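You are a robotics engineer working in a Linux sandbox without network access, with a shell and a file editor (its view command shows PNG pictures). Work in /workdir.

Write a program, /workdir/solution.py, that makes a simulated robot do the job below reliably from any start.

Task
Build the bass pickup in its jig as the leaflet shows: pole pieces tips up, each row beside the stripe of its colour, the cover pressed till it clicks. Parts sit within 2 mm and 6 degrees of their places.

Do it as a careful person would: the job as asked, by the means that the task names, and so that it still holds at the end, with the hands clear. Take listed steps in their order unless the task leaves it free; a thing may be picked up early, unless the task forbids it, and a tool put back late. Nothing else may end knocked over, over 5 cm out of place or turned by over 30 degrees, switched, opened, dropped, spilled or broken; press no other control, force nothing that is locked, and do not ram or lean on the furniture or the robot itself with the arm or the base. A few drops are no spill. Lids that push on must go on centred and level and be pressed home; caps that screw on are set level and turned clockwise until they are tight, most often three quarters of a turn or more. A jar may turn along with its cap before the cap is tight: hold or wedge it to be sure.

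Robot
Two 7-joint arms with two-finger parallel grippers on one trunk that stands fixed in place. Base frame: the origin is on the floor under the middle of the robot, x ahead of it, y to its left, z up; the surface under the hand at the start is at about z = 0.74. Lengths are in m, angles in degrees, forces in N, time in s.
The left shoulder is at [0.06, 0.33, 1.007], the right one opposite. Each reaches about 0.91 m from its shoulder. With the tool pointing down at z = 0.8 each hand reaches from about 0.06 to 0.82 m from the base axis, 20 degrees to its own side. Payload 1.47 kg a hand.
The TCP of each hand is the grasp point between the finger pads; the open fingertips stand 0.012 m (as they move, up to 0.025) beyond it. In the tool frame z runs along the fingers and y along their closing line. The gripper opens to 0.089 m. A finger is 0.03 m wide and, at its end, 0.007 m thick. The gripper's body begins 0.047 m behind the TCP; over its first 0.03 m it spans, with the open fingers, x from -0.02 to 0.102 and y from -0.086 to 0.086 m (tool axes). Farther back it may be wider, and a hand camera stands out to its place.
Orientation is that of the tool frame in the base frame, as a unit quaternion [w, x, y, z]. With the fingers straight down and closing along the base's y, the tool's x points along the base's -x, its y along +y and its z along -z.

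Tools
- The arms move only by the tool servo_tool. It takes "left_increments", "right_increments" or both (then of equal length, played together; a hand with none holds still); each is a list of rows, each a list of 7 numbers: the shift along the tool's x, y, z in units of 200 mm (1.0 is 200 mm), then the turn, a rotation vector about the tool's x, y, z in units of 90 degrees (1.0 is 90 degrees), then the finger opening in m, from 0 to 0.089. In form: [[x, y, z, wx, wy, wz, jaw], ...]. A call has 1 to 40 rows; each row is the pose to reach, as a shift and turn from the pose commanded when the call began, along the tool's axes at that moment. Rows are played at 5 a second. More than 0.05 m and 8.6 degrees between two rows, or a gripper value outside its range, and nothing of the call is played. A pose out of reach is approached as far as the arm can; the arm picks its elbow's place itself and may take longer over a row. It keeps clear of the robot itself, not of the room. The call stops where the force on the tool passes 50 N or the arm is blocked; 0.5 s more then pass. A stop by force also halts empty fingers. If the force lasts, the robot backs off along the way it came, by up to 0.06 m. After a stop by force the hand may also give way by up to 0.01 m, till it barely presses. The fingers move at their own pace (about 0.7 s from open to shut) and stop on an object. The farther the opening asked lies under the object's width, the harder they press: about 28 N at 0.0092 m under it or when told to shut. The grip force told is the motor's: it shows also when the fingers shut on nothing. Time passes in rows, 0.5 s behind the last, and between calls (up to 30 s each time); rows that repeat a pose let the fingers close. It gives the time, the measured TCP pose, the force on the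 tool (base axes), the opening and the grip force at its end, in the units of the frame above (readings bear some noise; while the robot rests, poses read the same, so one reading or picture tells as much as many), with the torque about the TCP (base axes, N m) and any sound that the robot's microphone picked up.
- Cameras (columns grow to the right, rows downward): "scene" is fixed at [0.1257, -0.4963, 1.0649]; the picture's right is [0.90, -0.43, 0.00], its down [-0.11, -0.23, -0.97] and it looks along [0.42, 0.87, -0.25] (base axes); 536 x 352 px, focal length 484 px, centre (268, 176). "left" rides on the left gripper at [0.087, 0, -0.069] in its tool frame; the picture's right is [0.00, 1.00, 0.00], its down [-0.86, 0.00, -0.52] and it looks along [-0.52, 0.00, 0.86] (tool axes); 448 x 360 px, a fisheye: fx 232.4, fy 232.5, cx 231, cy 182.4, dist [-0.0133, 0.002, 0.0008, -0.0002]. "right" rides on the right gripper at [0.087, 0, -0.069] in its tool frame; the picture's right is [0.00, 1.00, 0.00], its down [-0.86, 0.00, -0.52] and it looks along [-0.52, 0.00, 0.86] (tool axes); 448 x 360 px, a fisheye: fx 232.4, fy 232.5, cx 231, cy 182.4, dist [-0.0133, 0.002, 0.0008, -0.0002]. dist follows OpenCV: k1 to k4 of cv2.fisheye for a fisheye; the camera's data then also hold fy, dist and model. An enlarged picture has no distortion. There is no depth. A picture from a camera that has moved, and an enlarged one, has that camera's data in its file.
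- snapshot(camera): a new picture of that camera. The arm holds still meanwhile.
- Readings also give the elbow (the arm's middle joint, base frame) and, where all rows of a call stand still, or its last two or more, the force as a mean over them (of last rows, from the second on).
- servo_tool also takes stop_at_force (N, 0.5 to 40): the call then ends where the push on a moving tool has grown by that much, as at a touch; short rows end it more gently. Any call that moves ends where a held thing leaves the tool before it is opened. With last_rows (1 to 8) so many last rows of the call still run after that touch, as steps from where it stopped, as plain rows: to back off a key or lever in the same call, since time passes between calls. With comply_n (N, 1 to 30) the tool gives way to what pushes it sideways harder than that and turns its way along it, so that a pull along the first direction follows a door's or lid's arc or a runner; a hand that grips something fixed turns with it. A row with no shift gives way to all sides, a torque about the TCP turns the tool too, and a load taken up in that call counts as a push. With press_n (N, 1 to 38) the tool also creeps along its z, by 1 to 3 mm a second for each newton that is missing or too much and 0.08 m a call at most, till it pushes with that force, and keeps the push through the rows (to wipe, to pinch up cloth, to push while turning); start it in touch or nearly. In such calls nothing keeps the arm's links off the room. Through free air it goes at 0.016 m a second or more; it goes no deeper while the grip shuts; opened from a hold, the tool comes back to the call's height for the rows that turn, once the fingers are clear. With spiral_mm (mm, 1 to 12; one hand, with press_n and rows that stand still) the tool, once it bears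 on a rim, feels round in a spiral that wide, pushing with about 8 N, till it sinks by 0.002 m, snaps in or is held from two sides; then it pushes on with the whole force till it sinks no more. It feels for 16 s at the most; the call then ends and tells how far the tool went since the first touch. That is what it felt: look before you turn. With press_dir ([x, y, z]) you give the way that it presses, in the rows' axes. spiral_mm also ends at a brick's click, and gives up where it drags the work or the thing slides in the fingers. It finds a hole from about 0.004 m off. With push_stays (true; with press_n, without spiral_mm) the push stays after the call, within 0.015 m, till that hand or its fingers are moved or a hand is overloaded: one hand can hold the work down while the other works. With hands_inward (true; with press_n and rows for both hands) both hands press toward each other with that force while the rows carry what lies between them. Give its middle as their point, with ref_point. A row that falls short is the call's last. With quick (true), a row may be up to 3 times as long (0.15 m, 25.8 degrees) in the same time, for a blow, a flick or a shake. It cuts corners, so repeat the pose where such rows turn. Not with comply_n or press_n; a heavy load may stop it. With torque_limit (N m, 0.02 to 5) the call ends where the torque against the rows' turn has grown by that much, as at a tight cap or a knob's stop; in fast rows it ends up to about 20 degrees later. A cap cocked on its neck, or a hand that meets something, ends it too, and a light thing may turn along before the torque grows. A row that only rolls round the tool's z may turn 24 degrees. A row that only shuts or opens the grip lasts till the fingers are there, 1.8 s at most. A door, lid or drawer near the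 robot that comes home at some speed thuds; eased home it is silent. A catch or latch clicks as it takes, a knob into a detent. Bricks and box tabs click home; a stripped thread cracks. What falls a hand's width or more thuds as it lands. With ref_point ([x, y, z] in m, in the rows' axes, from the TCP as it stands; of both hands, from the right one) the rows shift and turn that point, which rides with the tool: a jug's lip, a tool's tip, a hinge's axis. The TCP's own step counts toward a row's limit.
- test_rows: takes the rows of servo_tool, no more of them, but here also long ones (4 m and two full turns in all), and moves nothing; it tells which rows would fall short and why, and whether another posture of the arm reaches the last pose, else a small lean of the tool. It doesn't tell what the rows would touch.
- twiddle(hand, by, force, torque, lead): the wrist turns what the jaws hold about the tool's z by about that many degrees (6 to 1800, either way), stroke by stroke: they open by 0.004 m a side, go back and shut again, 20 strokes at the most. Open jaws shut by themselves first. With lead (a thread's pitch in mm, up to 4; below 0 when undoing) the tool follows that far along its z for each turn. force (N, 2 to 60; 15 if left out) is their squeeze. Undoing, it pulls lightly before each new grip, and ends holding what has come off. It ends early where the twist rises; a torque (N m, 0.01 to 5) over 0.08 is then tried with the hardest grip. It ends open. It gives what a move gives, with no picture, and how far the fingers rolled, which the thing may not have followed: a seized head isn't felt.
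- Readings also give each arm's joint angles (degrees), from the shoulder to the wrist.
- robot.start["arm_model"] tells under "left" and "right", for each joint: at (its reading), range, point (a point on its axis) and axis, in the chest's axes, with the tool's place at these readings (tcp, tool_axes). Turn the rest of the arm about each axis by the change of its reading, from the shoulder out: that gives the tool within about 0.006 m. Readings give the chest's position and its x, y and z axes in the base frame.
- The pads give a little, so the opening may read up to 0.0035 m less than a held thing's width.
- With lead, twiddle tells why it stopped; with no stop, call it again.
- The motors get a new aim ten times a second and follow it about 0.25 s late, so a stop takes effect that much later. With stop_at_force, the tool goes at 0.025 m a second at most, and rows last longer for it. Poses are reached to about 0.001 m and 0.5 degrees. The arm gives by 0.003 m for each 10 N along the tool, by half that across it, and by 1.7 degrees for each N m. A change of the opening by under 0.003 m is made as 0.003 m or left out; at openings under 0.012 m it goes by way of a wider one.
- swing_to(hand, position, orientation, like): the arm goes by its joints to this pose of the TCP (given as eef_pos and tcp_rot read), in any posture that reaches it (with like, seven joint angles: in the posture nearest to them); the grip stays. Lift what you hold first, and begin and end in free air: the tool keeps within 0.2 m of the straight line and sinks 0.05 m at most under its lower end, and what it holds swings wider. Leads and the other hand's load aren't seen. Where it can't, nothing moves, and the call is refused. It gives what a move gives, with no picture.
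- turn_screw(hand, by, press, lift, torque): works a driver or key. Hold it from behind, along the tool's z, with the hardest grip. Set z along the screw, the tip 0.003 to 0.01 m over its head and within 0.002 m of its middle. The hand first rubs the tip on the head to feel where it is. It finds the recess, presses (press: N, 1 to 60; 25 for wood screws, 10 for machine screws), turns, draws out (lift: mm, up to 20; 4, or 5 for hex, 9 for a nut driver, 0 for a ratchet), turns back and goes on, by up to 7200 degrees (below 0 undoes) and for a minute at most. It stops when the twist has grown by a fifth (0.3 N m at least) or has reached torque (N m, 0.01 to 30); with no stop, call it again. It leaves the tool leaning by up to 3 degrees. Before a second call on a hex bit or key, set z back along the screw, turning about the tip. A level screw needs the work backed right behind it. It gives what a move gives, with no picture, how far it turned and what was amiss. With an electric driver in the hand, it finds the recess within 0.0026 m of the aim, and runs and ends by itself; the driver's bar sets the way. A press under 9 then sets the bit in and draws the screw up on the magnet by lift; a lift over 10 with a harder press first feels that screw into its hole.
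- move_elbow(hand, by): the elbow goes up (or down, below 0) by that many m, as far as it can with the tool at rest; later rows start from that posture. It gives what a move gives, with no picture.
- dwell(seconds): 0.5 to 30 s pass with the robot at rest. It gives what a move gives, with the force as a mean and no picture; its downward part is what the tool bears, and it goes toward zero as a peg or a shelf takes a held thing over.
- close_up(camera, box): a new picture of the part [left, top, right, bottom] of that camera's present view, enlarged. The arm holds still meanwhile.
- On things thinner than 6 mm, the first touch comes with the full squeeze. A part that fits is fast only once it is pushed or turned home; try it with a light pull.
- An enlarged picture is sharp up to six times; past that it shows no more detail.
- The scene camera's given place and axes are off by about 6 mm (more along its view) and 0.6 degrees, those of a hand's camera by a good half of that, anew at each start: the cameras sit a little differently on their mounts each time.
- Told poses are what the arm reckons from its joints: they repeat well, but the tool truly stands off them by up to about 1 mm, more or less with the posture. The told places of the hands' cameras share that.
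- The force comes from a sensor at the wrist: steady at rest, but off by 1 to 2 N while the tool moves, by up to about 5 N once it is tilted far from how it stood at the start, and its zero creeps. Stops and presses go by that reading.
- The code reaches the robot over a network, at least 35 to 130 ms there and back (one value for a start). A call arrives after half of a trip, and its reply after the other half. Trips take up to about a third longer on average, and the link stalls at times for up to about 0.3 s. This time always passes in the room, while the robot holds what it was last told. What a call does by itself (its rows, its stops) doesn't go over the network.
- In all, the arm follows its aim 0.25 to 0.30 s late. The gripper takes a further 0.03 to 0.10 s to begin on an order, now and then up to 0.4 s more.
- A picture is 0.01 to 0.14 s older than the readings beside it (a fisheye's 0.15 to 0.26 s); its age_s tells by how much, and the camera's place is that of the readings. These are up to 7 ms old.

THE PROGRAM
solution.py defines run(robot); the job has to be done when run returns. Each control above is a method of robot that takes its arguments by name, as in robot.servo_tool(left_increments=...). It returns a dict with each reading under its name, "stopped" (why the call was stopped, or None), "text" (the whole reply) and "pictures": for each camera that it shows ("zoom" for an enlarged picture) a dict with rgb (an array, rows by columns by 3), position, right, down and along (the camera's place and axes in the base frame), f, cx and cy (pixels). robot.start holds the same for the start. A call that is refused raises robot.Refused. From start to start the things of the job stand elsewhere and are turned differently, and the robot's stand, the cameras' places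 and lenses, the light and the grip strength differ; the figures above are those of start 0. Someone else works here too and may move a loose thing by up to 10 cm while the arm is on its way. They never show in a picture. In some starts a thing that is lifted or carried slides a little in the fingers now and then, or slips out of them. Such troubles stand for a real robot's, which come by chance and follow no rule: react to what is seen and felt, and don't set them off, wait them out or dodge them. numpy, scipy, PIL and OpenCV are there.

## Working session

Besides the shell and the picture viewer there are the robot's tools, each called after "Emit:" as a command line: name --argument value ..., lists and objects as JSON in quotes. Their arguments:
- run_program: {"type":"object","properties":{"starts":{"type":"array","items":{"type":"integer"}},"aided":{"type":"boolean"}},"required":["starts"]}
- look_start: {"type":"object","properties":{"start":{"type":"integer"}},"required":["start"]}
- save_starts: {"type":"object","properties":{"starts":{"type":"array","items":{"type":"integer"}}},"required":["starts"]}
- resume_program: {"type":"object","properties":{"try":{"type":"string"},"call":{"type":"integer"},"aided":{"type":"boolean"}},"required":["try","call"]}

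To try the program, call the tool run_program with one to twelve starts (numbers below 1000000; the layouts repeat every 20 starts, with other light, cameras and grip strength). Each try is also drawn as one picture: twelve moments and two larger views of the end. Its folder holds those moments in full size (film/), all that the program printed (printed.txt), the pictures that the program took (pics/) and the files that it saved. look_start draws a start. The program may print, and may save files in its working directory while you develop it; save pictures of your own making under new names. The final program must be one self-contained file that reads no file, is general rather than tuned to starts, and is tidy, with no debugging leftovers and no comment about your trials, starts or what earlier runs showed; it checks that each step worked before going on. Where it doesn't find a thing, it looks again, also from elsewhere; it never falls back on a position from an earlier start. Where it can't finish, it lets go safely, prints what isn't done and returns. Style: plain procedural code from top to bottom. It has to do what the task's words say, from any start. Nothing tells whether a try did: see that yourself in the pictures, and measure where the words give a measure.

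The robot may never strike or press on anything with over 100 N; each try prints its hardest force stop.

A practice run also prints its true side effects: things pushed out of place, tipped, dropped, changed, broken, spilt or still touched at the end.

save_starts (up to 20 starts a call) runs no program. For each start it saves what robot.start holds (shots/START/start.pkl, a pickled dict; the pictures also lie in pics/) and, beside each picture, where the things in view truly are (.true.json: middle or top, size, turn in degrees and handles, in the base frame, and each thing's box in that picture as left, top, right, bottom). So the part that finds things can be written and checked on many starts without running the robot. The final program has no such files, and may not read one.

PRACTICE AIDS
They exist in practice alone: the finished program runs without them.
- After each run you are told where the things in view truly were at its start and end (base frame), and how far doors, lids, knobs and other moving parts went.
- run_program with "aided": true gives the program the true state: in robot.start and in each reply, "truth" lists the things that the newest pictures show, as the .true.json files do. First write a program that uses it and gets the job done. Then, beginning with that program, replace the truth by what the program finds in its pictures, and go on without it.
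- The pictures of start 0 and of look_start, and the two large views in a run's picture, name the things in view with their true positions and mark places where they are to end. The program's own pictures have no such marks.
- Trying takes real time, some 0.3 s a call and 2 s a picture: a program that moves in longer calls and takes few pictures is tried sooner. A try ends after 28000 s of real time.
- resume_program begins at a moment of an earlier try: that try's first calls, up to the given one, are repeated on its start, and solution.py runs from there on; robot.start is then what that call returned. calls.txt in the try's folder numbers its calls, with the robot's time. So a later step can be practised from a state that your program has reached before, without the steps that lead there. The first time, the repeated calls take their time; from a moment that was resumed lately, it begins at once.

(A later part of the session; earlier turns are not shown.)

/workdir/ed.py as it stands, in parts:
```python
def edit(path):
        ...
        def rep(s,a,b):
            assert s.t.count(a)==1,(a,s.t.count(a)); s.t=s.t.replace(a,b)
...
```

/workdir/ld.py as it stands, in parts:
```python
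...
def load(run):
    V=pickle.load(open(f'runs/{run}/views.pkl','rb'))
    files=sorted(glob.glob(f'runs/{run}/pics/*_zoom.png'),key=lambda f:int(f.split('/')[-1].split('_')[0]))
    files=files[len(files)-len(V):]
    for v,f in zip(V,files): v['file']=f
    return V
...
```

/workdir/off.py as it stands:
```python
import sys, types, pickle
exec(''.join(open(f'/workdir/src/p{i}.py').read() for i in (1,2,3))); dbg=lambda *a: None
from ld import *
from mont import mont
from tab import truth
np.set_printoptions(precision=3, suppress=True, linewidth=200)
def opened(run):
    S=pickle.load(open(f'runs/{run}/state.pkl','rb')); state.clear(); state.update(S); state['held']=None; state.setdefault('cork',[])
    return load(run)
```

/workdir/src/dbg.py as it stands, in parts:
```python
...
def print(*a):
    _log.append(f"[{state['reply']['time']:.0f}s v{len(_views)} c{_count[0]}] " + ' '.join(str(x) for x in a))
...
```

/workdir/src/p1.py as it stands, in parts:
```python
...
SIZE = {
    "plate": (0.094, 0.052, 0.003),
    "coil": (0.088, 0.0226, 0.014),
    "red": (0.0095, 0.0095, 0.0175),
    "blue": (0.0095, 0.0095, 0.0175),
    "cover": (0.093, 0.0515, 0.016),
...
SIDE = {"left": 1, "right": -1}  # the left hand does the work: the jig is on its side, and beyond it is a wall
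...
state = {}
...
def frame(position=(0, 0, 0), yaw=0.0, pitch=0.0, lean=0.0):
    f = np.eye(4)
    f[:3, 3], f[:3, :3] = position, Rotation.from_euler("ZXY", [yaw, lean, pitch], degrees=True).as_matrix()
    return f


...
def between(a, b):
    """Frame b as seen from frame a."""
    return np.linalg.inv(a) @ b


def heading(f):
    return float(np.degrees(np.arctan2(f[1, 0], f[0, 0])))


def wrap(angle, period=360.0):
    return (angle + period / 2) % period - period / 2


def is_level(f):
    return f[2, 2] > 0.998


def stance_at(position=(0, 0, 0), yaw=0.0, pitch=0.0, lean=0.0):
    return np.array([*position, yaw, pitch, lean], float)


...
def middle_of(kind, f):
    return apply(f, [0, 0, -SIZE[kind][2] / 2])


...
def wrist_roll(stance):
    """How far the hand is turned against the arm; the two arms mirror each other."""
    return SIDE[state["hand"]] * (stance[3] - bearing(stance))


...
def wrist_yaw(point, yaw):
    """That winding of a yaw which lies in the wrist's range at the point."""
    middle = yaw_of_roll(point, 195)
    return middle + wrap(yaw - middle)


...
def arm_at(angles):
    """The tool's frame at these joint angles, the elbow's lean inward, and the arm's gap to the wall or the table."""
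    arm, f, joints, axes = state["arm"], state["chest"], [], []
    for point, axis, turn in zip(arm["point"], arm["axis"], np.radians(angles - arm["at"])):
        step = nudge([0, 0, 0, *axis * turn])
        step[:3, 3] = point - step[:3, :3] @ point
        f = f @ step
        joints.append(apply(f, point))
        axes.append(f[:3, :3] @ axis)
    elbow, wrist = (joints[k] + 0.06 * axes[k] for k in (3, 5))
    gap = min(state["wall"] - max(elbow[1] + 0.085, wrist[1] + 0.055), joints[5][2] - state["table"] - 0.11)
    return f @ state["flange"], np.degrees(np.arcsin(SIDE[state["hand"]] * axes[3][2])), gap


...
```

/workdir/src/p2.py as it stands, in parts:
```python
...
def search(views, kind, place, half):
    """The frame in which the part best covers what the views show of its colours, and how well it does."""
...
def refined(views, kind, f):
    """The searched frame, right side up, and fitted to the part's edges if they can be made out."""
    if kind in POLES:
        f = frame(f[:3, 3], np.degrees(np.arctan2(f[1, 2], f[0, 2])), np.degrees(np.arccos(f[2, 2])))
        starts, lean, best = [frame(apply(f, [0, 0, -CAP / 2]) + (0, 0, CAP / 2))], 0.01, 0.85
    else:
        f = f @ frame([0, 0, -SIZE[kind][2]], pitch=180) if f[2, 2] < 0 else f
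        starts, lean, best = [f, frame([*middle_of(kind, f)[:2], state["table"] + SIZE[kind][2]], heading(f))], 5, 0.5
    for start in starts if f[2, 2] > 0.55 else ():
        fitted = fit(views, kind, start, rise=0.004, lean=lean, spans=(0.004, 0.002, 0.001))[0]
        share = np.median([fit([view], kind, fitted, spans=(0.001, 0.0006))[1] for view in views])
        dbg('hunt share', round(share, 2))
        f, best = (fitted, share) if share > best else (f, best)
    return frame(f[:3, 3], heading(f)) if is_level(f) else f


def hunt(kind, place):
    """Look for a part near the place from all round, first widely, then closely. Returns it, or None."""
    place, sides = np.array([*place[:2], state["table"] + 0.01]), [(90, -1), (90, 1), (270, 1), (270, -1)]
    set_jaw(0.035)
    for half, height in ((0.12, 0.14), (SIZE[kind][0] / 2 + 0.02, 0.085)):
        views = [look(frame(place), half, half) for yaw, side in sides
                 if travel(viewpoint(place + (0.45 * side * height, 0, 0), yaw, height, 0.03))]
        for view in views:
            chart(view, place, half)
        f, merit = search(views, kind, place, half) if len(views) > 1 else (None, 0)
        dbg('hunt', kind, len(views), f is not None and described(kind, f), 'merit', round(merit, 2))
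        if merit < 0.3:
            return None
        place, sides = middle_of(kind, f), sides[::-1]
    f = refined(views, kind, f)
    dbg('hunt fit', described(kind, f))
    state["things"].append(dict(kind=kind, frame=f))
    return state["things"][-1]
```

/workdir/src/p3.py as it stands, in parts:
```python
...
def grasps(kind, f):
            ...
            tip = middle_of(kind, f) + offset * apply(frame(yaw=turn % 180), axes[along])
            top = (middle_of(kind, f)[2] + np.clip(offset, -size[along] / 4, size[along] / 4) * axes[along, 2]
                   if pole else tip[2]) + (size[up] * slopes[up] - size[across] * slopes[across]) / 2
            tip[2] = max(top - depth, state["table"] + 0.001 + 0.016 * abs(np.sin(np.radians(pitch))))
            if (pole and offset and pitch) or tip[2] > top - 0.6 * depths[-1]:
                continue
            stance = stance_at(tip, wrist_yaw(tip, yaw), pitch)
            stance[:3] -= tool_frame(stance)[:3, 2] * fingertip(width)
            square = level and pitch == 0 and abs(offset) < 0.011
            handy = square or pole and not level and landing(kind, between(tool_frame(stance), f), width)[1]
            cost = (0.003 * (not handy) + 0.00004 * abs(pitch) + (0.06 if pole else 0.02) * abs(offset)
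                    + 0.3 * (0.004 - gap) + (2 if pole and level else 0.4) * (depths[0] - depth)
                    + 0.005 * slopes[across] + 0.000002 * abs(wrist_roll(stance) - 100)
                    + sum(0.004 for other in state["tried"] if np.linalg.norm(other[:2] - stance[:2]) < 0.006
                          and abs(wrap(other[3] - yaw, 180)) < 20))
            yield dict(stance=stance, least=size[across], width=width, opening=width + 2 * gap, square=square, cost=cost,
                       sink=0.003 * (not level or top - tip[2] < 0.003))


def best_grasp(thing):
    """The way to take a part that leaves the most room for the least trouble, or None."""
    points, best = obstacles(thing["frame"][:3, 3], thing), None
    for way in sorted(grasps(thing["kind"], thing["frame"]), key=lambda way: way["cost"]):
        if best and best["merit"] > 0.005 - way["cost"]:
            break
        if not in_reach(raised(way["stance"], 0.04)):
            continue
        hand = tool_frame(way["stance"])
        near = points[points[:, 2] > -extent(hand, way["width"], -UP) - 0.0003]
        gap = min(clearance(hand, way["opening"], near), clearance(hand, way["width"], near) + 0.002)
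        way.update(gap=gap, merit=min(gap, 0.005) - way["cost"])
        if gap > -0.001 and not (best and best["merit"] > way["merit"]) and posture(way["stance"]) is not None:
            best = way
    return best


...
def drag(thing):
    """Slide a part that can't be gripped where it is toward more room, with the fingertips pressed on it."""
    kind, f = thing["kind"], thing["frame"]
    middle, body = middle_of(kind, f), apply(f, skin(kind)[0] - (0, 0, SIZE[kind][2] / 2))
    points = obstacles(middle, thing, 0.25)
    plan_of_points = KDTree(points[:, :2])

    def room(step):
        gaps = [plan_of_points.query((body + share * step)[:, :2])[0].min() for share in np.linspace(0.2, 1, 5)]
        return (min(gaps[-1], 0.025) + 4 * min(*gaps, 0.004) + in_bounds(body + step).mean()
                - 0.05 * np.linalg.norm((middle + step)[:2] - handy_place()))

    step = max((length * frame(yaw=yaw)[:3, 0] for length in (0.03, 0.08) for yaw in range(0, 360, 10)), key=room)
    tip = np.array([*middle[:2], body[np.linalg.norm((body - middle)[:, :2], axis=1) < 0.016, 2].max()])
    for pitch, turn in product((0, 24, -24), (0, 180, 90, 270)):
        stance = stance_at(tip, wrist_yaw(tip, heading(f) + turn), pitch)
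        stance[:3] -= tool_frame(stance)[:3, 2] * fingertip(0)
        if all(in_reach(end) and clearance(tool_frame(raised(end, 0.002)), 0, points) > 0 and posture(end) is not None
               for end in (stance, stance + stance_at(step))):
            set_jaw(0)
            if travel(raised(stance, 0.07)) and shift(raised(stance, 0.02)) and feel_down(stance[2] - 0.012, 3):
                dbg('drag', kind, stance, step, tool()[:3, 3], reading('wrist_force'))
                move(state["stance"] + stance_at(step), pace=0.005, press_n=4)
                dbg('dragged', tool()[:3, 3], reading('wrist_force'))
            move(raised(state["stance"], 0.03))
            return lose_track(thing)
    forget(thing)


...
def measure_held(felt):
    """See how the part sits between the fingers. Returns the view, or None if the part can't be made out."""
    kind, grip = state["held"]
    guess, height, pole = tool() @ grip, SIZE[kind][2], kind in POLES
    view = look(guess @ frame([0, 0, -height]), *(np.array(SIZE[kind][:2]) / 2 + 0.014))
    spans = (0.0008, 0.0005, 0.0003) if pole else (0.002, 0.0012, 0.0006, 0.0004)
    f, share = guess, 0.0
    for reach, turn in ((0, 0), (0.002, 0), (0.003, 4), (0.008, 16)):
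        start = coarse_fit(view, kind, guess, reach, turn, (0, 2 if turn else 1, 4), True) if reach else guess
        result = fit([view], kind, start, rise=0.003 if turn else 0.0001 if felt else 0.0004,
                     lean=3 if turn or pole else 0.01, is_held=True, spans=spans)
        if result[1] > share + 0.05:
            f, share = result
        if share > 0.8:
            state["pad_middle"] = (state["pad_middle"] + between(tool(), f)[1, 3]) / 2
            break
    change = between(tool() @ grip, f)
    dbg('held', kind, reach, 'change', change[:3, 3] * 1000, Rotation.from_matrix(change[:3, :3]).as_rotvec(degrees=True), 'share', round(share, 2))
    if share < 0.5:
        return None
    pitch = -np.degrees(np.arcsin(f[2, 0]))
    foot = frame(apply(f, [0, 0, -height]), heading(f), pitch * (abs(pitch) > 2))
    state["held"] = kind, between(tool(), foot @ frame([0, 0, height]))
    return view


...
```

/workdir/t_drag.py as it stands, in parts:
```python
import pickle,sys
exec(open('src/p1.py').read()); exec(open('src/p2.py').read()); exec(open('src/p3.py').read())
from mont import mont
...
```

```bash
cd /workdir && grep -n -i "stopped\|force" runs/041_start12/calls.txt | head; ls runs/041_start12; grep -n "stopped" runs/041_start12/log.txt | grep -v "changed by as much\|stopped: None" | cut -c1-300 | head -20; cat src/dbg.py | head -120
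```

```text
calls.txt
film
film.png
log.txt
pics
printed.txt
snaps.pkl
solution.py
state.pkl
views.pkl
164:[166s v29 c138]     swing_to [0.4184, 0.2458, 0.8645] stopped: dropped on purpose J [65.0, -16.7, -52.0, 146.1, -18.1, 45.7, -92.9] F [0.3, -0.1, 0.0] []
213:[226s v38 c177]     swing_to [0.4789, 0.2438, 0.8226] stopped: stopped (left hand): the held thing left the tool; the commanded pose is now the measured one J [79.3, 15.2, -67.6, 136.0, 22.4, 40.2, -71.0] F [0.2, -0.9, -0.2] []
291:[319s v49 c238]     servo_tool [0.4169, 0.2484, 0.8024] stopped: stopped in row 1 (left hand): the force on the tool passed its limit at 50 N (the readings are from after the stop); the commanded pose is now the measured one J [109.8, 11.5, -94.5, 149.3, 21.2, 33.5, -92.6] F [0.2, 0.1, 0.3] []
318:[342s v52 c260]     swing_to [0.4173, 0.2286, 0.8643] stopped: dropped on purpose J [142.5, 15.7, -126.7, 145.2, 17.7, 45.9, -104.0] F [0.2, -0.1, -0.1] []
373:[404s v61 c302]     servo_tool [0.3399, 0.2364, 0.7652] stopped: stopped in row 7 (left hand): the force on the tool passed its limit at 50 N (the readings are from after the stop); the commanded pose is now the measured one J [135.8, 12.8, -109.9, 163.2, 30.6, 24.2, -94.4] F [0.3, 0.0, 0.1] []
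540:[581s v85 c431]     servo_tool [0.4416, 0.2087, 0.8216] stopped: stopped in row 1 (left hand): the held thing left the tool; the commanded pose is now the measured one J [100.8, 11.4, -82.3, 141.9, 18.4, 37.9, -101.0] F [0.3, -0.8, -0.3] []
624:[663s v98 c498]     swing_to [0.4169, 0.1908, 0.864] stopped: dropped on purpose J [139.2, 15.5, -118.1, 143.1, 19.2, 45.9, -113.5] F [0.4, -0.7, -0.1] []
872:[930s v133 c689]     servo_tool [0.3021, 0.0225, 0.8156] stopped: dropped on purpose J [137.0, 9.1, -84.1, 144.0, 15.4, 36.1, -94.6] F [0.7, 0.0, -0.3] []
942:[1005s v143 c746]     swing_to [0.4413, 0.2103, 0.8457] stopped: dropped on purpose J [115.1, 14.7, -97.5, 140.7, 21.3, 43.4, -88.6] F [0.7, -0.1, -0.5] []
1102:[1176s v170 c876]     swing_to [0.4286, 0.2192, 0.8389] stopped: dropped on purpose J [120.6, 15.6, -103.2, 144.0, 23.3, 41.9, -90.7] F [0.9, -0.2, -0.5] []


# ======== development hooks
import pickle, time, sys, zlib
_snaps = {}
def restore(robot, folder, call):
    snaps = pickle.load(open(f'/workdir/runs/{folder}/snaps.pkl', 'rb'))
    state.update(pickle.loads(zlib.decompress(snaps[call])), robot=robot, lens=snaps['lens'])
    pad = lambda s: np.array([*s, 0][:6], float)
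    state.update(stance=pad(state['stance']), tried=[pad(s) for s in state['tried']])
    if 'cork' not in state:
        first = next(t for k in sorted(k for k in snaps if k != 'lens') for t in pickle.loads(zlib.decompress(snaps[k]))['things'] if t['kind'] == 'plate')
        state['cork'] = [(first['frame'] @ frame([0, 0, -0.003]), CORK, 'wood')]
    _snaps.update({k: v for k, v in snaps.items() if k != 'lens' and k < call})
    _count[0] = call
_views = []
_log = []
VERBOSE = globals().get('VERBOSE', False)
def print(*a):
    _log.append(f"[{state['reply']['time']:.0f}s v{len(_views)} c{_count[0]}] " + ' '.join(str(x) for x in a))
def off_plan(angles):
    d = np.array(reading('joint angles')) - angles
    return ('   off plan', np.round(angles), np.round(d)) if abs(d).max() > 5 else None
_as_view = as_view
def as_view(picture):
    v = _as_view(picture)
    f = sys._getframe(1); names = []
    while f and len(names) < 6:
        names.append(f.f_code.co_name); f = f.f_back
    _views.append(dict({k: x for k, x in v.items() if k != 'rgb'}, gain=state.get('gain', 1), caller=names, table=state['table'], jig=state.get('jig'), time=state['reply']['time'],
                       built=list(state['built']), things=[dict(t) for t in state['things']], leaflet=state['leaflet'], call=_count[0], truth=_truth[0]))
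    v['n'] = len(_views) - 1
    return v
_count = [0]
_truth = [None]
DROPS = globals().get('DROPS', 0)
_dropped = {}
_first = {}
def described(kind, f):
    c = middle_of(kind, f); a = f[:3, 2] if kind in POLES else f[:3, 0]
    s = f"{(c * 1000).round(1)} tilt {np.degrees(np.arccos(np.clip(f[2, 2], -1, 1))):.0f} yaw {np.degrees(np.arctan2(a[1], a[0])):.0f}"
    name = dict(plate='brass', coil='pickup coil', red='red-', blue='blue-', cover='eight')[kind]
    T = [t for t in _truth[0] or [] if t['name'].startswith(name)]
    if T:
        t = min(T, key=lambda t: np.linalg.norm(np.array(t['centre']) - c))
        s += f" TRUE err {((c - t['centre']) * 1000).round(1)} tilt {t['tilt']} yaw {t['yaw']}"
    return s
def _drop(robot, name, k):
    f = sys._getframe(2); names = []
    while f:
        names.append(f.f_code.co_name); f = f.f_back
    n = len(state['built'])
    if not DROPS or not state['held'] or name not in ('swing_to', 'servo_tool') or 'set_jaw' in names or 'feel_down' in names or 'set_aside' in names or _dropped.get(n, 0) >= DROPS:
        return None
    rng = np.random.default_rng([SEED, _count[0], int(robot.start['left_eef_pos'][0] * 1e4)])
    if rng.random() > (0.06 if 'take' in names else 0.5 if 'travel' in names else 0.75):
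        return None
    _dropped[n] = _dropped.get(n, 0) + 1
    now = tool(); h = state['hand']
    d = now[:3, :3].T @ (np.array(k['position']) - now[:3, 3]) if name == 'swing_to' else np.array(k[h + '_increments'][-1][:3]) * 0.2
    u = rng.uniform(0, 1) ** (0.5 if 'travel' in names else 1); L = max(np.linalg.norm(d), 1e-4); pace = min(0.022, L / 5)
    m = max(int(u * L / pace), 1)
    rows = [[*(d * min(u + (i - m) * pace / L, 1) / 0.2).tolist(), 0, 0, 0, state['jaw'] if i < m else min(reading('opening') + 0.008, 0.089)] for i in range(1, m + 3)]
    r = robot.servo_tool(**{h + '_increments': rows[-40:]})
    r = robot.servo_tool(**{h + '_increments': [[0, 0, -0.06, 0, 0, 0, rows[-1][-1]]] * 2 + [[0, 0, -0.06, 0, 0, 0, state['jaw']]] * 6})
    _count[0] += 1
    print('DROP', state['held'][0], names[:3], round(u, 2), apply(np.linalg.inv(state['jig']), now[:3, 3] + now[:3, :3] @ d * u) * 1000)
    return dict(r, stopped='dropped on purpose')
class _Robot:
    def __init__(self, robot):
        self.robot, self.start, self.Refused = robot, robot.start, robot.Refused
    def __getattr__(self, name):
        def call(**k):
            _snaps[_count[0]] = zlib.compress(pickle.dumps({a: b for a, b in state.items() if a not in ('robot', 'lens')} | dict(reply={a: b for a, b in state['reply'].items() if a != 'pictures'})), 1)
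            try:
                r = _drop(self.robot, name, k) or getattr(self.robot, name)(**k)
            except self.Refused as e:
                print('   REFUSED', name, {a: np.round(b, 3) for a, b in k.items() if a in ('position', 'like')}, e)
                raise
            _count[0] += 1
            if DROPS and _count[0] - _first.setdefault(len(state['built']), _count[0]) > 260 * DROPS ** 0.7:
                raise SystemExit('too many calls')
            if name == 'close_up':
                _truth[0] = r.get('truth')
            else:
                sound = [l for l in r['text'].split('\n') if 'sound' in l.lower() or 'heard' in l.lower()]
                if sound or VERBOSE or (r['stopped'] and ('stop_at_force' not in k or 'blocked' in r['stopped'] or 'left the' in r['stopped'])):
                    print('   ', name, r[state['hand'] + '_eef_pos'], 'stopped:', r['stopped'], 'J', r[state['hand'] + '_joint angles'], 'F', r[state['hand'] + '_wrist_force'], sound)
            return r
        return call
_run = run
def run(robot):
    t0 = time.time()
    np.set_printoptions(precision=4, suppress=True, linewidth=200)
    try:
        _run(_Robot(robot))
    finally:
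        pickle.dump(dict(_snaps, lens=state['lens']), open('snaps.pkl', 'wb'))
        pickle.dump(_views, open('views.pkl', 'wb'))
        pickle.dump({k: v for k, v in state.items() if k not in ('robot', 'reply', 'lens')}, open('state.pkl', 'wb'))
        print('real', round(time.time() - t0), 'views', len(_views))
        open('log.txt', 'w').write('\n'.join(_log) + '\n')
dbg = print
```

```bash
cd /workdir && sed -n '280,296p;364,378p' runs/041_start12/log.txt | cut -c1-330
```

```text
[309s v48 c230]     servo_tool [0.5356, 0.2043, 0.7992] stopped: None J [52.8, 23.9, -39.0, 122.4, 22.9, 40.9, -91.4] F [0.2, 0.0, -0.2] []
[310s v48 c231]     swing_to [0.5337, 0.2402, 0.8436] stopped: None J [57.1, 17.8, -48.0, 123.4, 18.3, 46.0, -92.5] F [0.2, -0.1, -0.4] []
[311s v48 c231] route 1 [ 0.4172  0.2483  0.8526 90.0322 -0.      0.    ] J [ 134.   17. -120.  147.   22.   44.  -94.]
[311s v48 c232]     swing_to [0.4166, 0.2487, 0.8524] stopped: None J [130.6, 19.2, -117.2, 146.7, 24.5, 45.1, -95.7] F [0.2, -0.1, -0.1] []
[314s v48 c233]     swing_to [0.4172, 0.2482, 0.825] stopped: None J [120.2, 16.8, -105.4, 148.0, 25.9, 39.5, -96.3] F [0.2, -0.1, 0.1] []
[315s v48 c234]     dwell [0.417, 0.2481, 0.8251] stopped: None J [120.3, 16.8, -105.5, 148.0, 25.9, 39.5, -96.3] F [0.2, -0.1, 0.1] []
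[316s v49 c235] held red 0 change [ 0.2447 -0.4481 -0.0768] [-2.1685  0.5923  0.    ] share 0.98
[316s v49 c235] hole [-0.0606 -0.0982] 1.0
[316s v49 c236]     servo_tool [0.4158, 0.2478, 0.815] stopped: None J [117.2, 14.7, -101.9, 148.8, 24.5, 36.9, -95.1] F [0.2, 0.1, -0.2] []
[317s v49 c237]     servo_tool [0.4168, 0.2483, 0.8021] stopped: stopped in row 6 (left hand): the force on the tool changed by as much as was asked; the commanded pose now lies on the row's line, as far along as the tool got J [109.7, 11.5, -94.4, 149.3, 21.1, 33.4, -92.6] F [0.1, 0.0, 0.8] []
[319s v49 c237] down red 0 touched True left 3.46 xy [0.6087 0.1379] F [0.1, 0.0, 0.8]
[319s v49 c238]     servo_tool [0.4169, 0.2484, 0.8024] stopped: stopped in row 1 (left hand): the force on the tool passed its limit at 50 N (the readings are from after the stop); the commanded pose is now the measured one J [109.8, 11.5, -94.5, 149.3, 21.2, 33.5, -92.6] F [0.2, 0.1, 0.3] []
[320s v49 c239]     servo_tool [0.417, 0.2486, 0.8276] stopped: None J [121.5, 17.1, -106.9, 148.0, 26.0, 40.0, -96.4] F [0.2, 0.0, -0.4] []
[321s v49 c240]     servo_tool [0.4171, 0.2481, 0.8276] stopped: None J [121.5, 17.1, -106.8, 148.0, 25.9, 40.0, -96.4] F [0.3, -0.2, 0.1] []
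[322s v49 c241]     servo_tool [0.4178, 0.2483, 0.815] stopped: None J [116.8, 14.0, -101.7, 148.5, 23.5, 36.7, -94.5] F [0.3, -0.1, 0.0] []
[323s v49 c242]     servo_tool [0.4185, 0.2485, 0.8048] stopped: stopped in row 5 (left hand): the force on the tool changed by as much as was asked; the commanded pose now lies on the row's line, as far along as the tool got J [110.8, 11.3, -95.8, 149.0, 20.5, 33.9, -92.2] F [-0.1, 0.3, 1.8] []
[325s v49 c243]     servo_tool [0.4182, 0.2485, 0.8149] stopped: None J [116.7, 13.8, -101.8, 148.6, 23.2, 36.5, -94.3] F [-0.2, 0.0, -0.2] []
[395s v61 c296]     servo_tool [0.3757, 0.2342, 0.7773] stopped: None J [132.0, 6.1, -112.5, 157.3, 12.9, 25.6, 9.7] F [0.5, -0.1, -0.2] []
[397s v61 c296] gripped 0.0096 28.0 dz -1.4484044645541871
[397s v61 c297]     servo_tool [0.3759, 0.2342, 0.8163] stopped: None J [141.1, 18.5, -120.8, 155.4, 26.6, 37.4, -0.5] F [0.2, -0.2, -0.3] []
[398s v61 c298]     swing_to [0.3571, 0.2335, 0.8421] stopped: None J [154.2, 25.4, -133.5, 157.3, 26.5, 44.1, 0.2] F [0.4, -0.1, -0.3] []
[399s v61 c298]    off plan [ 160.   23. -139.  158.   22.   43.    3.] [-6.  2.  6. -0.  4.  1. -3.]
[399s v61 c298] route 1 [ 0.3401  0.2367  0.8267 88.5819  0.      0.    ] J [ 163.   24. -141.  162.   24.   40.  -90.]
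[399s v61 c299]     swing_to [0.3402, 0.2364, 0.8269] stopped: None J [159.1, 25.5, -136.4, 161.5, 27.0, 40.7, -92.8] F [0.4, -0.2, 0.1] []
[402s v61 c300]     servo_tool [0.3402, 0.2365, 0.8269] stopped: None J [159.1, 25.5, -136.4, 161.5, 27.1, 40.7, -92.7] F [0.4, -0.3, 0.0] []
[403s v61 c301]     swing_to [0.3402, 0.2368, 0.7814] stopped: None J [141.7, 18.4, -115.7, 162.7, 34.6, 30.0, -97.4] F [0.4, -0.1, -0.1] []
[404s v61 c302]     servo_tool [0.3399, 0.2364, 0.7652] stopped: stopped in row 7 (left hand): the force on the tool passed its limit at 50 N (the readings are from after the stop); the commanded pose is now the measured one J [135.8, 12.8, -109.9, 163.2, 30.6, 24.2, -94.4] F [0.3, 0.0, 0.1] []
[406s v61 c302] set aside red [0.34  0.22  0.741] [89.  0.  0.] False dz -1.5211842668180209 [135.8, 12.8, -109.9, 163.2, 30.6, 24.2, -94.4]
[406s v61 c303]     servo_tool [0.3399, 0.2366, 0.7653] stopped: None J [135.9, 12.9, -110.1, 163.2, 30.7, 24.2, -94.5] F [0.5, -0.3, 0.5] []
[407s v61 c304]     servo_tool [0.34, 0.2367, 0.7898] stopped: None J [143.4, 21.5, -117.4, 162.4, 36.4, 33.1, -98.7] F [0.1, 0.2, -0.3] []
[408s v61 c305]     servo_tool [0.3402, 0.2366, 0.8269] stopped: None J [147.9, 31.1, -124.3, 160.5, 37.4, 44.7, -100.4] F [0.2, -0.1, -0.3] []
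[410s v61 c306]     servo_tool [0.3402, 0.2365, 0.8269] stopped: None J [147.9, 31.1, -124.3, 160.5, 37.4, 44.7, -100.4] F [0.3, -0.1, -0.2] []
```

```bash
cd /workdir && cat show.py; cat t_hunt.py; python show.py 041_start5 74 75 76 77; grep -n "DROP\|LOST" runs/041_start5/log.txt | cut -c1-200
```

```text
"""show.py run n1 n2 ... : montage of views; suffix h draws the held model"""
import sys
exec(open('src/p1.py').read())
from ld import *
from mont import mont
V=load(sys.argv[1]); ims=[];lab=[]
for a in sys.argv[2:]:
    n=int(a.rstrip('h')); v=rgb(V[n]); state['leaflet']=v['leaflet']
    if a.endswith('h') and v['held']:
        k,g=v['held']; ims.append(draw(globals(),v,k,v['tool']@g,True))
    else: ims.append(cv2.imread(v['file']))
    lab.append(f"{n} {v['caller'][1]}")
mont(ims,min(len(ims),4),'tmp/m.png',1.0 if len(ims)<=4 else 0.85,lab)
exec(open('off.py').read())
import time
NAME=dict(plate='brass', coil='pickup coil', red='red-', blue='blue-', cover='eight')
def wire(v,kind,f,col=(0,255,255),im=None):
    if im is None: im=np.clip(v['rgb'][...,::-1]*1.2,0,255).astype(np.uint8).copy()
    a,b,h=SIZE[kind][0]/2,SIZE[kind][1]/2,SIZE[kind][2]
    for z in (0,-h)+((-CAP,) if kind in POLES else ()):
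        p=project(v,apply(f,ring(a,b,b if kind=='coil' else 0.00475,0.0006,top=z)[:,:3]))
        for q in p: cv2.circle(im,(int(round(q[0])),int(round(q[1]))),0,col if z>-h else (255,0,255),-1)
    return im
def desc(kind,f,T=None):
    c=middle_of(kind,f); a=f[:3,2] if kind in POLES else f[:3,0]
    s=f"{(c*1000).round(1)} tilt {np.degrees(np.arccos(f[2,2])):.0f} yaw {np.degrees(np.arctan2(a[1],a[0])):.0f}"
    T=[t for t in T or [] if t['name'].startswith(NAME[kind])]
    if T:
        t=min(T,key=lambda t:np.linalg.norm(np.array(t['centre'])-c)); s+=f" err {((c-t['centre'])*1000).round(1)} true tilt {t['tilt']} yaw {t['yaw']}"
    return s
def hunts(run):
    """(last view number, kind, count) of each hunt phase in the log"""
    import re
    return [(int(m[1]),m[2],int(m[3])) for m in re.finditer(r' v(\d+) c\d+\] hunt (\w+) (\d) ',open(f'runs/{run}/log.txt').read())]
def centre(v):
    e=v['camera'][:3,3]; h,w=v['rgb'].shape[:2]; d=v['camera'][:3,:3]@[(w/2-v['cx'])/v['f'],(h/2-v['cy'])/v['f'],1]
    return e+d*(state['table']+0.01-e[2])/d[2]
def replay(V,n,kind,k=4):
    vs=[rgb(v) for v in V[n-k:n]]; state['things']=vs[-1]['things']; state['built']=vs[-1]['built']
    wide=vs[0]['tool'][2,3]>state['table']+0.13
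    place=np.mean([centre(v) for v in vs],axis=0)
    return vs,place,0.12 if wide else SIZE[kind][0]/2+0.02
def show(vs,kind,f):
    ims=[wire(v,kind,f) for v in vs]
    for v in vs:
        L=evidence(v,kind); ims.append(np.clip(np.dstack([L[1]*150+90,L[1]*150+90,L[0]*70+90]),0,255).astype(np.uint8))
    return ims
if __name__=='__main__':
    V=opened(sys.argv[1]); H={n:(k,c) for n,k,c in hunts(sys.argv[1])}; ims=[]
    for n in map(int,sys.argv[2:]):
        kind,c=H[n]; vs,place,half=replay(V,n,kind,c); f,m=search(vs,kind,place,half); print(n,desc(kind,f,vs[-1]['truth']),round(m,2)); ims+=show(vs,kind,f)
    mont(ims,8 if len(ims)>8 else 4,'tmp/m.png',0.55 if len(ims)>8 else 0.9)
165:[173s v30 c142] DROP red ['swing', 'shift', 'put_in'] 0.88 [-28.118  -11.5376  74.9964]
167:[177s v30 c143] LOST red 0.0 [0.6164 0.1981 0.8359]
196:[205s v34 c167] DROP red ['swing', '<genexpr>', 'travel'] 0.76 [26.8348 -5.2887 97.2083]
199:[210s v34 c168] LOST red 0.0 [0.6309 0.0999 0.86  ]
308:[322s v48 c256] DROP into the wrong hole
```

View /workdir/tmp/m.png

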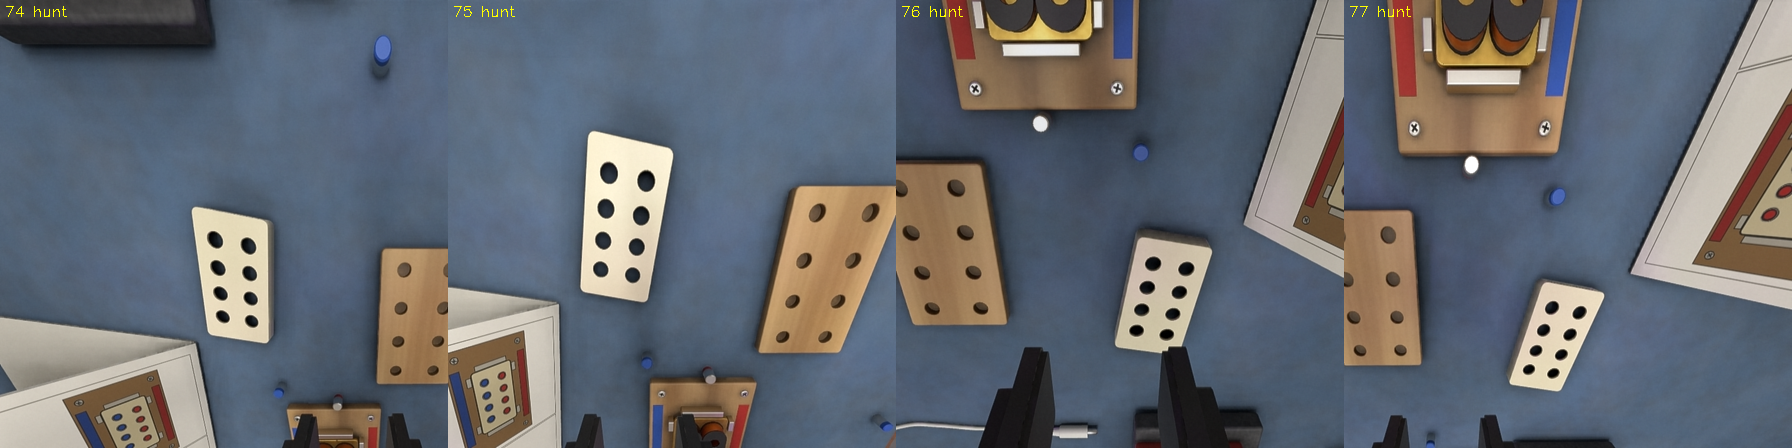

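```bash
cd /workdir && python - <<'E'
import re,glob,collections
rows=[]
for d in sorted(glob.glob('runs/0[2-4]*/log.txt')):
    kind=None
    for l in open(d):
        m=re.search(r'hunt (red|blue|coil|plate|cover) \d',l)
        if m: kind=m[1]
        m=re.search(r'hunt fit \[(.*?)\] tilt (\d+) yaw (-?\d+) TRUE err \[(.*?)\] tilt (\d+)',l)
        if m and kind in('red','blue'): rows.append((int(m[5]),int(m[2]),float(m[4].split()[2]),float(m[1].split()[2])))
by=collections.defaultdict(list)
for t,e,dz,z in rows: by[t].append(e)
for t in sorted(by): print(t,len(by[t]),sorted(by[t]) if len(by[t])<12 else collections.Counter(by[t]).most_common(30))
print(np.round if 0 else '', sorted(round(dz,1) for t,e,dz,z in rows if t==90))
E
```

```text
0 16 [(0, 16)]
90 50 [(91, 10), (90, 10), (98, 8), (92, 4), (95, 3), (93, 2), (89, 2), (100, 2), (96, 2), (97, 2), (99, 2), (94, 1), (84, 1), (103, 1)]
 [0.2, 0.4, 0.4, 0.5, 0.5, 0.5, 0.5, 0.6, 0.6, 0.6, 0.6, 0.6, 0.6, 0.6, 0.7, 0.7, 0.7, 0.7, 0.7, 0.8, 0.8, 0.8, 0.8, 0.8, 0.9, 0.9, 0.9, 0.9, 0.9, 1.0, 1.1, 1.1, 1.1, 1.2, 1.2, 1.2, 1.3, 1.3, 1.3, 1.4, 1.4, 1.4, 1.4, 1.5, 1.7, 1.8, 1.9, 2.0, 2.1, 2.2]
```

```bash
cd /workdir && python t_hunt.py 041_start3 130 && grep -n "v130 " runs/041_start3/log.txt | cut -c1-260
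```

```text
130 [546.4 158.4 758.3] tilt 102 yaw -101 err [-0.6  2.4  1.3] true tilt 90 yaw 162.0 0.63
775:[840s v130 c641] hunt blue 4 [546.5 158.4 758.3] tilt 103 yaw -103 TRUE err [-0.5  2.4  1.3] tilt 90 yaw 162.0 merit 0.58
776:[840s v130 c641] hunt fit [546.5 158.4 758.3] tilt 103 yaw -103 TRUE err [-0.5  2.4  1.3] tilt 90 yaw 162.0
777:[840s v130 c641] way stance [  0.5341   0.1613   0.7775 166.8114   0.       0.    ] least 0.0175 width 0.0191 opening 0.0271 square 0.0 cost 0.005 sink 0.003 gap -0.0007 merit -0.0058
778:[840s v130 c642]     servo_tool [0.5082, 0.1885, 0.8437] stopped: None J [68.6, 16.5, -52.5, 125.9, 18.2, 45.5, -86.0] F [-0.3, 0.5, 0.4] []
779:[843s v130 c642] route 1 [  0.5125   0.1664   0.8433 166.8114   0.       0.    ] J [ 70.  19. -52. 124.  21.  46.  -8.]
780:[843s v130 c643]     swing_to [0.5124, 0.1668, 0.8428] stopped: None J [67.9, 18.3, -49.9, 123.6, 19.6, 46.2, -7.7] F [-0.5, 0.7, 0.3] []
781:[846s v130 c644]     swing_to [0.5342, 0.1615, 0.8137] stopped: None J [55.1, 23.2, -37.0, 119.6, 19.7, 43.2, -7.5] F [-0.6, 0.6, 0.4] []
782:[847s v130 c645]     servo_tool [0.5342, 0.1611, 0.8077] stopped: None J [54.3, 24.0, -36.2, 119.5, 20.8, 42.8, -8.5] F [-0.5, 0.3, 0.8] []
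783:[848s v130 c646]     servo_tool [0.5339, 0.1611, 0.7879] stopped: stopped in row 7 (left hand): the force on the tool changed by as much as was asked; the commanded pose now lies on the row's line, as far along as the tool got J [52.9, 26.4, -34.3, 119.8, 
784:[850s v130 c646] BUMP 10.41491032412656
785:[850s v130 c647]     servo_tool [0.534, 0.1615, 0.8158] stopped: None J [54.3, 22.7, -36.2, 119.5, 19.5, 43.6, -7.6] F [-0.3, 0.8, 0.3] []
786:[850s v130 c648]     swing_to [0.5122, 0.1666, 0.8427] stopped: None J [67.3, 17.8, -49.1, 123.9, 19.2, 45.7, -7.5] F [-0.7, 0.3, 0.8] []
787:[852s v130 c649]     servo_tool [0.5124, 0.1668, 0.8427] stopped: None J [67.2, 17.8, -49.1, 123.8, 19.2, 45.7, -7.4] F [-0.4, 0.4, 0.8] []
788:[853s v130 c649] route 1 [ 0.4816  0.1801  0.8906 90.      0.      0.    ] J [103.  15. -86. 128.  19.  52. -85.]
789:[853s v130 c650]     swing_to [0.4818, 0.1801, 0.8904] stopped: None J [101.7, 12.5, -84.3, 128.3, 16.0, 51.5, -82.7] F [-0.1, 0.8, 0.6] []
790:[855s v130 c651]     dwell [0.4819, 0.1801, 0.8904] stopped: None J [101.6, 12.5, -84.2, 128.3, 16.0, 51.5, -82.6] F [-0.2, 0.7, 0.5] []
```

View /workdir/tmp/m.png

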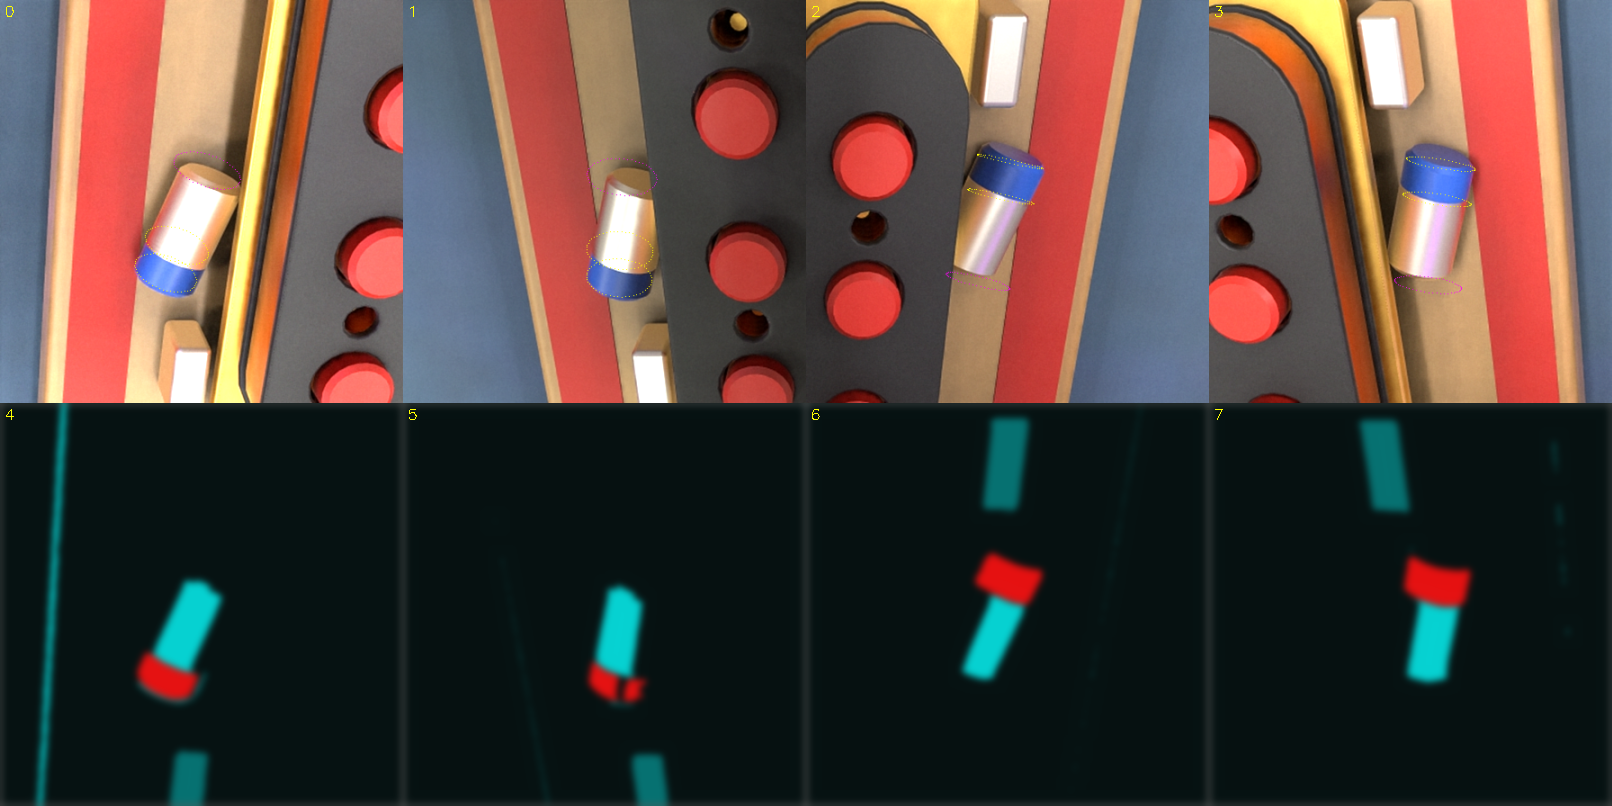

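```bash
cd /workdir && cp -r src src_bak6 && python - <<'E'
from ed import edit
with edit('src/p1.py') as e:
    e.rep('''def is_level(f):''','''def slope_of(direction):
    return float(np.degrees(np.arctan2(direction[2], np.hypot(*direction[:2]))))


def is_level(f):''')
    e.rep('''np.degrees(np.arcsin(SIDE[state["hand"]] * axes[3][2])), gap''','''SIDE[state["hand"]] * slope_of(axes[3]), gap''')
with edit('src/p2.py') as e:
    e.rep('''        f = frame(f[:3, 3], np.degrees(np.arctan2(f[1, 2], f[0, 2])), np.degrees(np.arccos(f[2, 2])))
''','''        slope = slope_of(f[:3, 2])
        f = frame(middle_of(kind, f), np.degrees(np.arctan2(f[1, 2], f[0, 2])), 90 - slope * (abs(slope) > 15))
        f = f @ frame([0, 0, SIZE[kind][2] / 2])
''')
    e.rep('''    for half, height in ((0.12, 0.14), (SIZE[kind][0] / 2 + 0.02, 0.085)):''','''    for half, height, enough in ((0.12, 0.14, 0.12), (SIZE[kind][0] / 2 + 0.02, 0.085, 0.3)):''')
    e.rep('''        if merit < 0.3:''','''        if merit < enough:''')
with edit('src/p3.py') as e:
    e.rep('''    pitch = -np.degrees(np.arcsin(f[2, 0]))''','''    pitch = -slope_of(f[:3, 0])''')
    e.rep('''            square = level and pitch == 0 and abs(offset) < 0.011
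''','''            failures = sum(np.linalg.norm(other[:2] - stance[:2]) < 0.006 and abs(wrap(other[3] - yaw, 180)) < 20
                           for other in state["tried"])
            square = level and pitch == 0 and abs(offset) < 0.011
''')
    e.between('''                    + 0.005 * slopes[across] + 0.000002''','''

def best_grasp''','''                    + 0.005 * slopes[across] + 0.000002 * abs(wrist_roll(stance) - 100) + 0.004 * failures)
            if square or failures < 2:
                yield dict(stance=stance, least=size[across], width=width, opening=width + 2 * gap, square=square,
                           cost=cost, sink=0.003 * (not level or top - tip[2] < 0.003))
''')
    e.rep('''    for pitch, turn in product((0, 24, -24), (0, 180, 90, 270)):
        stance = stance_at(tip, wrist_yaw(tip, heading(f) + turn), pitch)
''','''    for pitch, aside, turn in product((0, 24, -24), (0, 0.011, -0.011), (0, 180, 90, 270)):
        stance = stance_at(tip, wrist_yaw(tip, heading(f) + turn), pitch)
        stance[:3] += aside * frame(yaw=stance[3])[:3, 0]
''')
E
cat ed.py; sed -n 20,62p src/p3.py; python - <<'E'
import pickle
s=pickle.load(open('/workdir/shots/0/start.pkl','rb'))
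print(s['arm_model']['left']['range'])
E
cat t_all.py | head -40; cat src/t10.py
```

```text
def edit(path):
    class E:
        def __enter__(s): s.t=open(path).read(); return s
        def __exit__(s,e,*a):
            if e is None: open(path,'w').write(s.t)
        def rep(s,a,b):
            assert s.t.count(a)==1,(a,s.t.count(a)); s.t=s.t.replace(a,b)
        def between(s,a,b,new):
            i=s.t.index(a); j=s.t.index(b,i) if b else len(s.t); s.t=s.t[:i]+new+s.t[j:]
    return E()


def grasps(kind, f):
    """The ways to take a part at the frame. From a grip that is not square it has to be set down again."""
    size, axes, level, pole = np.array(SIZE[kind]), f[:3, :3].T, is_level(f), kind in POLES
    slopes = abs(axes[:, 2])
    depths = GRIP[kind] if level or kind == "plate" else (0.0085, 0.006)
    for across in np.flatnonzero(slopes[1:] < (0.3 if pole else 0.72)) + 1:
        along, up = sorted({0, 1, 2} - {across}, key=lambda k: slopes[k])
        ahead = np.cross(axes[across], UP)
        width = size @ abs(axes @ np.cross(UP, ahead)) / np.linalg.norm(ahead)
        offsets = (0.008, size[along] / 2 + 0.008) if pole else (0.01, 0.022, 0.032)
        for turn, offset, pitch, depth, gap in product(
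                range(0, 360, 15 if pole and level else 180), (0, *offsets, *np.negative(offsets)),
                (0, 12, -12, 24, -24), depths, (0.004, 0.002)):
            yaw = np.degrees(np.arctan2(ahead[1], ahead[0])) + turn
            tip = middle_of(kind, f) + offset * apply(frame(yaw=turn % 180), axes[along])
            top = (middle_of(kind, f)[2] + np.clip(offset, -size[along] / 4, size[along] / 4) * axes[along, 2]
                   if pole else tip[2]) + (size[up] * slopes[up] - size[across] * slopes[across]) / 2
            tip[2] = max(top - depth, state["table"] + 0.001 + 0.016 * abs(np.sin(np.radians(pitch))))
            if (pole and offset and pitch) or tip[2] > top - 0.6 * depths[-1]:
                continue
            stance = stance_at(tip, wrist_yaw(tip, yaw), pitch)
            stance[:3] -= tool_frame(stance)[:3, 2] * fingertip(width)
            failures = sum(np.linalg.norm(other[:2] - stance[:2]) < 0.006 and abs(wrap(other[3] - yaw, 180)) < 20
                           for other in state["tried"])
            square = level and pitch == 0 and abs(offset) < 0.011
            handy = square or pole and not level and landing(kind, between(tool_frame(stance), f), width)[1]
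            cost = (0.003 * (not handy) + 0.00004 * abs(pitch) + (0.06 if pole else 0.02) * abs(offset)
                    + 0.3 * (0.004 - gap) + (2 if pole and level else 0.4) * (depths[0] - depth)
                    + 0.005 * slopes[across] + 0.000002 * abs(wrist_roll(stance) - 100) + 0.004 * failures)
            if square or failures < 2:
                yield dict(stance=stance, least=size[across], width=width, opening=width + 2 * gap, square=square,
                           cost=cost, sink=0.003 * (not level or top - tip[2] < 0.003))


def best_grasp(thing):
    """The way to take a part that leaves the most room for the least trouble, or None."""
    points, best = obstacles(thing["frame"][:3, 3], thing), None
    for way in sorted(grasps(thing["kind"], thing["frame"]), key=lambda way: way["cost"]):
        if best and best["merit"] > 0.005 - way["cost"]:
            break
        if not in_reach(raised(way["stance"], 0.04)):
[[-175.0, 175.0], [-116.0, 118.0], [-175.0, 175.0], [-3.0, 181.0], [-175.0, 175.0], [-95.0, 178.0], [-175.0, 175.0]]
exec(open('t_hunt.py').read().split("if __name__")[0])
import os
exec(os.environ.get('X',''))
note=[]; dbg=lambda *a: note.append(a[-1])
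def short(kind,f,T):
    c=middle_of(kind,f); t=min([t for t in T if t['name'].startswith(NAME[kind])],key=lambda t:np.linalg.norm(np.array(t['centre'])-c))
    e=(c-t['centre'])*1000; e[2]+=4*(kind=='plate')
    return f"xy {np.hypot(*e[:2]):.1f} z {e[2]:+.1f} tilt {90-abs(90-np.degrees(np.arccos(f[2,2]))):.0f}/{t['tilt']}", np.hypot(*e[:2])
kinds=sys.argv[1].split(',')
for run in sys.argv[2:]:
    V=opened(run)
    for n,kind,c in hunts(run):
        if kind not in kinds or c<2 or not V[n-1]['truth']: continue
        vs,place,half=replay(V,n,kind,c); T=vs[-1]['truth']
        near=[t for t in T if t['name'].startswith(NAME[kind]) and abs(np.array(t['centre'])-place)[:2].max()<half and not any(np.linalg.norm(b['frame'][:2,3]-t['centre'][:2])<0.005 and b['kind']==kind for b in state['built']+state['things'])]
        if near and (half<0.1 or os.environ.get('W')):
            f,m=search(vs,kind,place,half); s=f"{run[:3]}_{run[9:]} {n} {kind} {'W' if half>0.1 else 'C'} {short(kind,f,T)[0]} m {m:.2f}"
            if half<0.1: note.clear(); g=refined(vs,kind,f); s+=f" | {short(kind,g,T)[0]} {np.round(note,2)}"
            print(s,flush=True)
        for v in vs: del v['rgb']
VERBOSE = True
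DROPS = 0
SEED = 5
def build():
    global DROPS
    plate = install("plate", state["jig"] @ frame([0, 0, BED + SIZE["plate"][2]]))
    plate = plate @ frame(yaw=180 * (abs(heading(between(state["jig"], plate))) > 90))
    coils = {colour: install("coil", plate @ frame([0, ROW[colour], SIZE["coil"][2]])) for colour in POLES}
    for n, (colour, u) in enumerate(product(POLES, HOLES)):
        if n == 2:
            DROPS = 0
            wrong = install(colour, coils['blue'] @ frame([HOLES[1], 0, SIZE[colour][2] - SIZE["coil"][2]]))
            state['built'].pop()
            state['leads'] = [wrong[:3, 3]]
            print('DROP into the wrong hole')
        else:
            DROPS = 1
        install(colour, coils[colour] @ frame([-u, 0, SIZE[colour][2] - SIZE["coil"][2]]))
    install("cover", plate @ frame([0, 0, SIZE["cover"][2]]))
    dbg('DONE')
```

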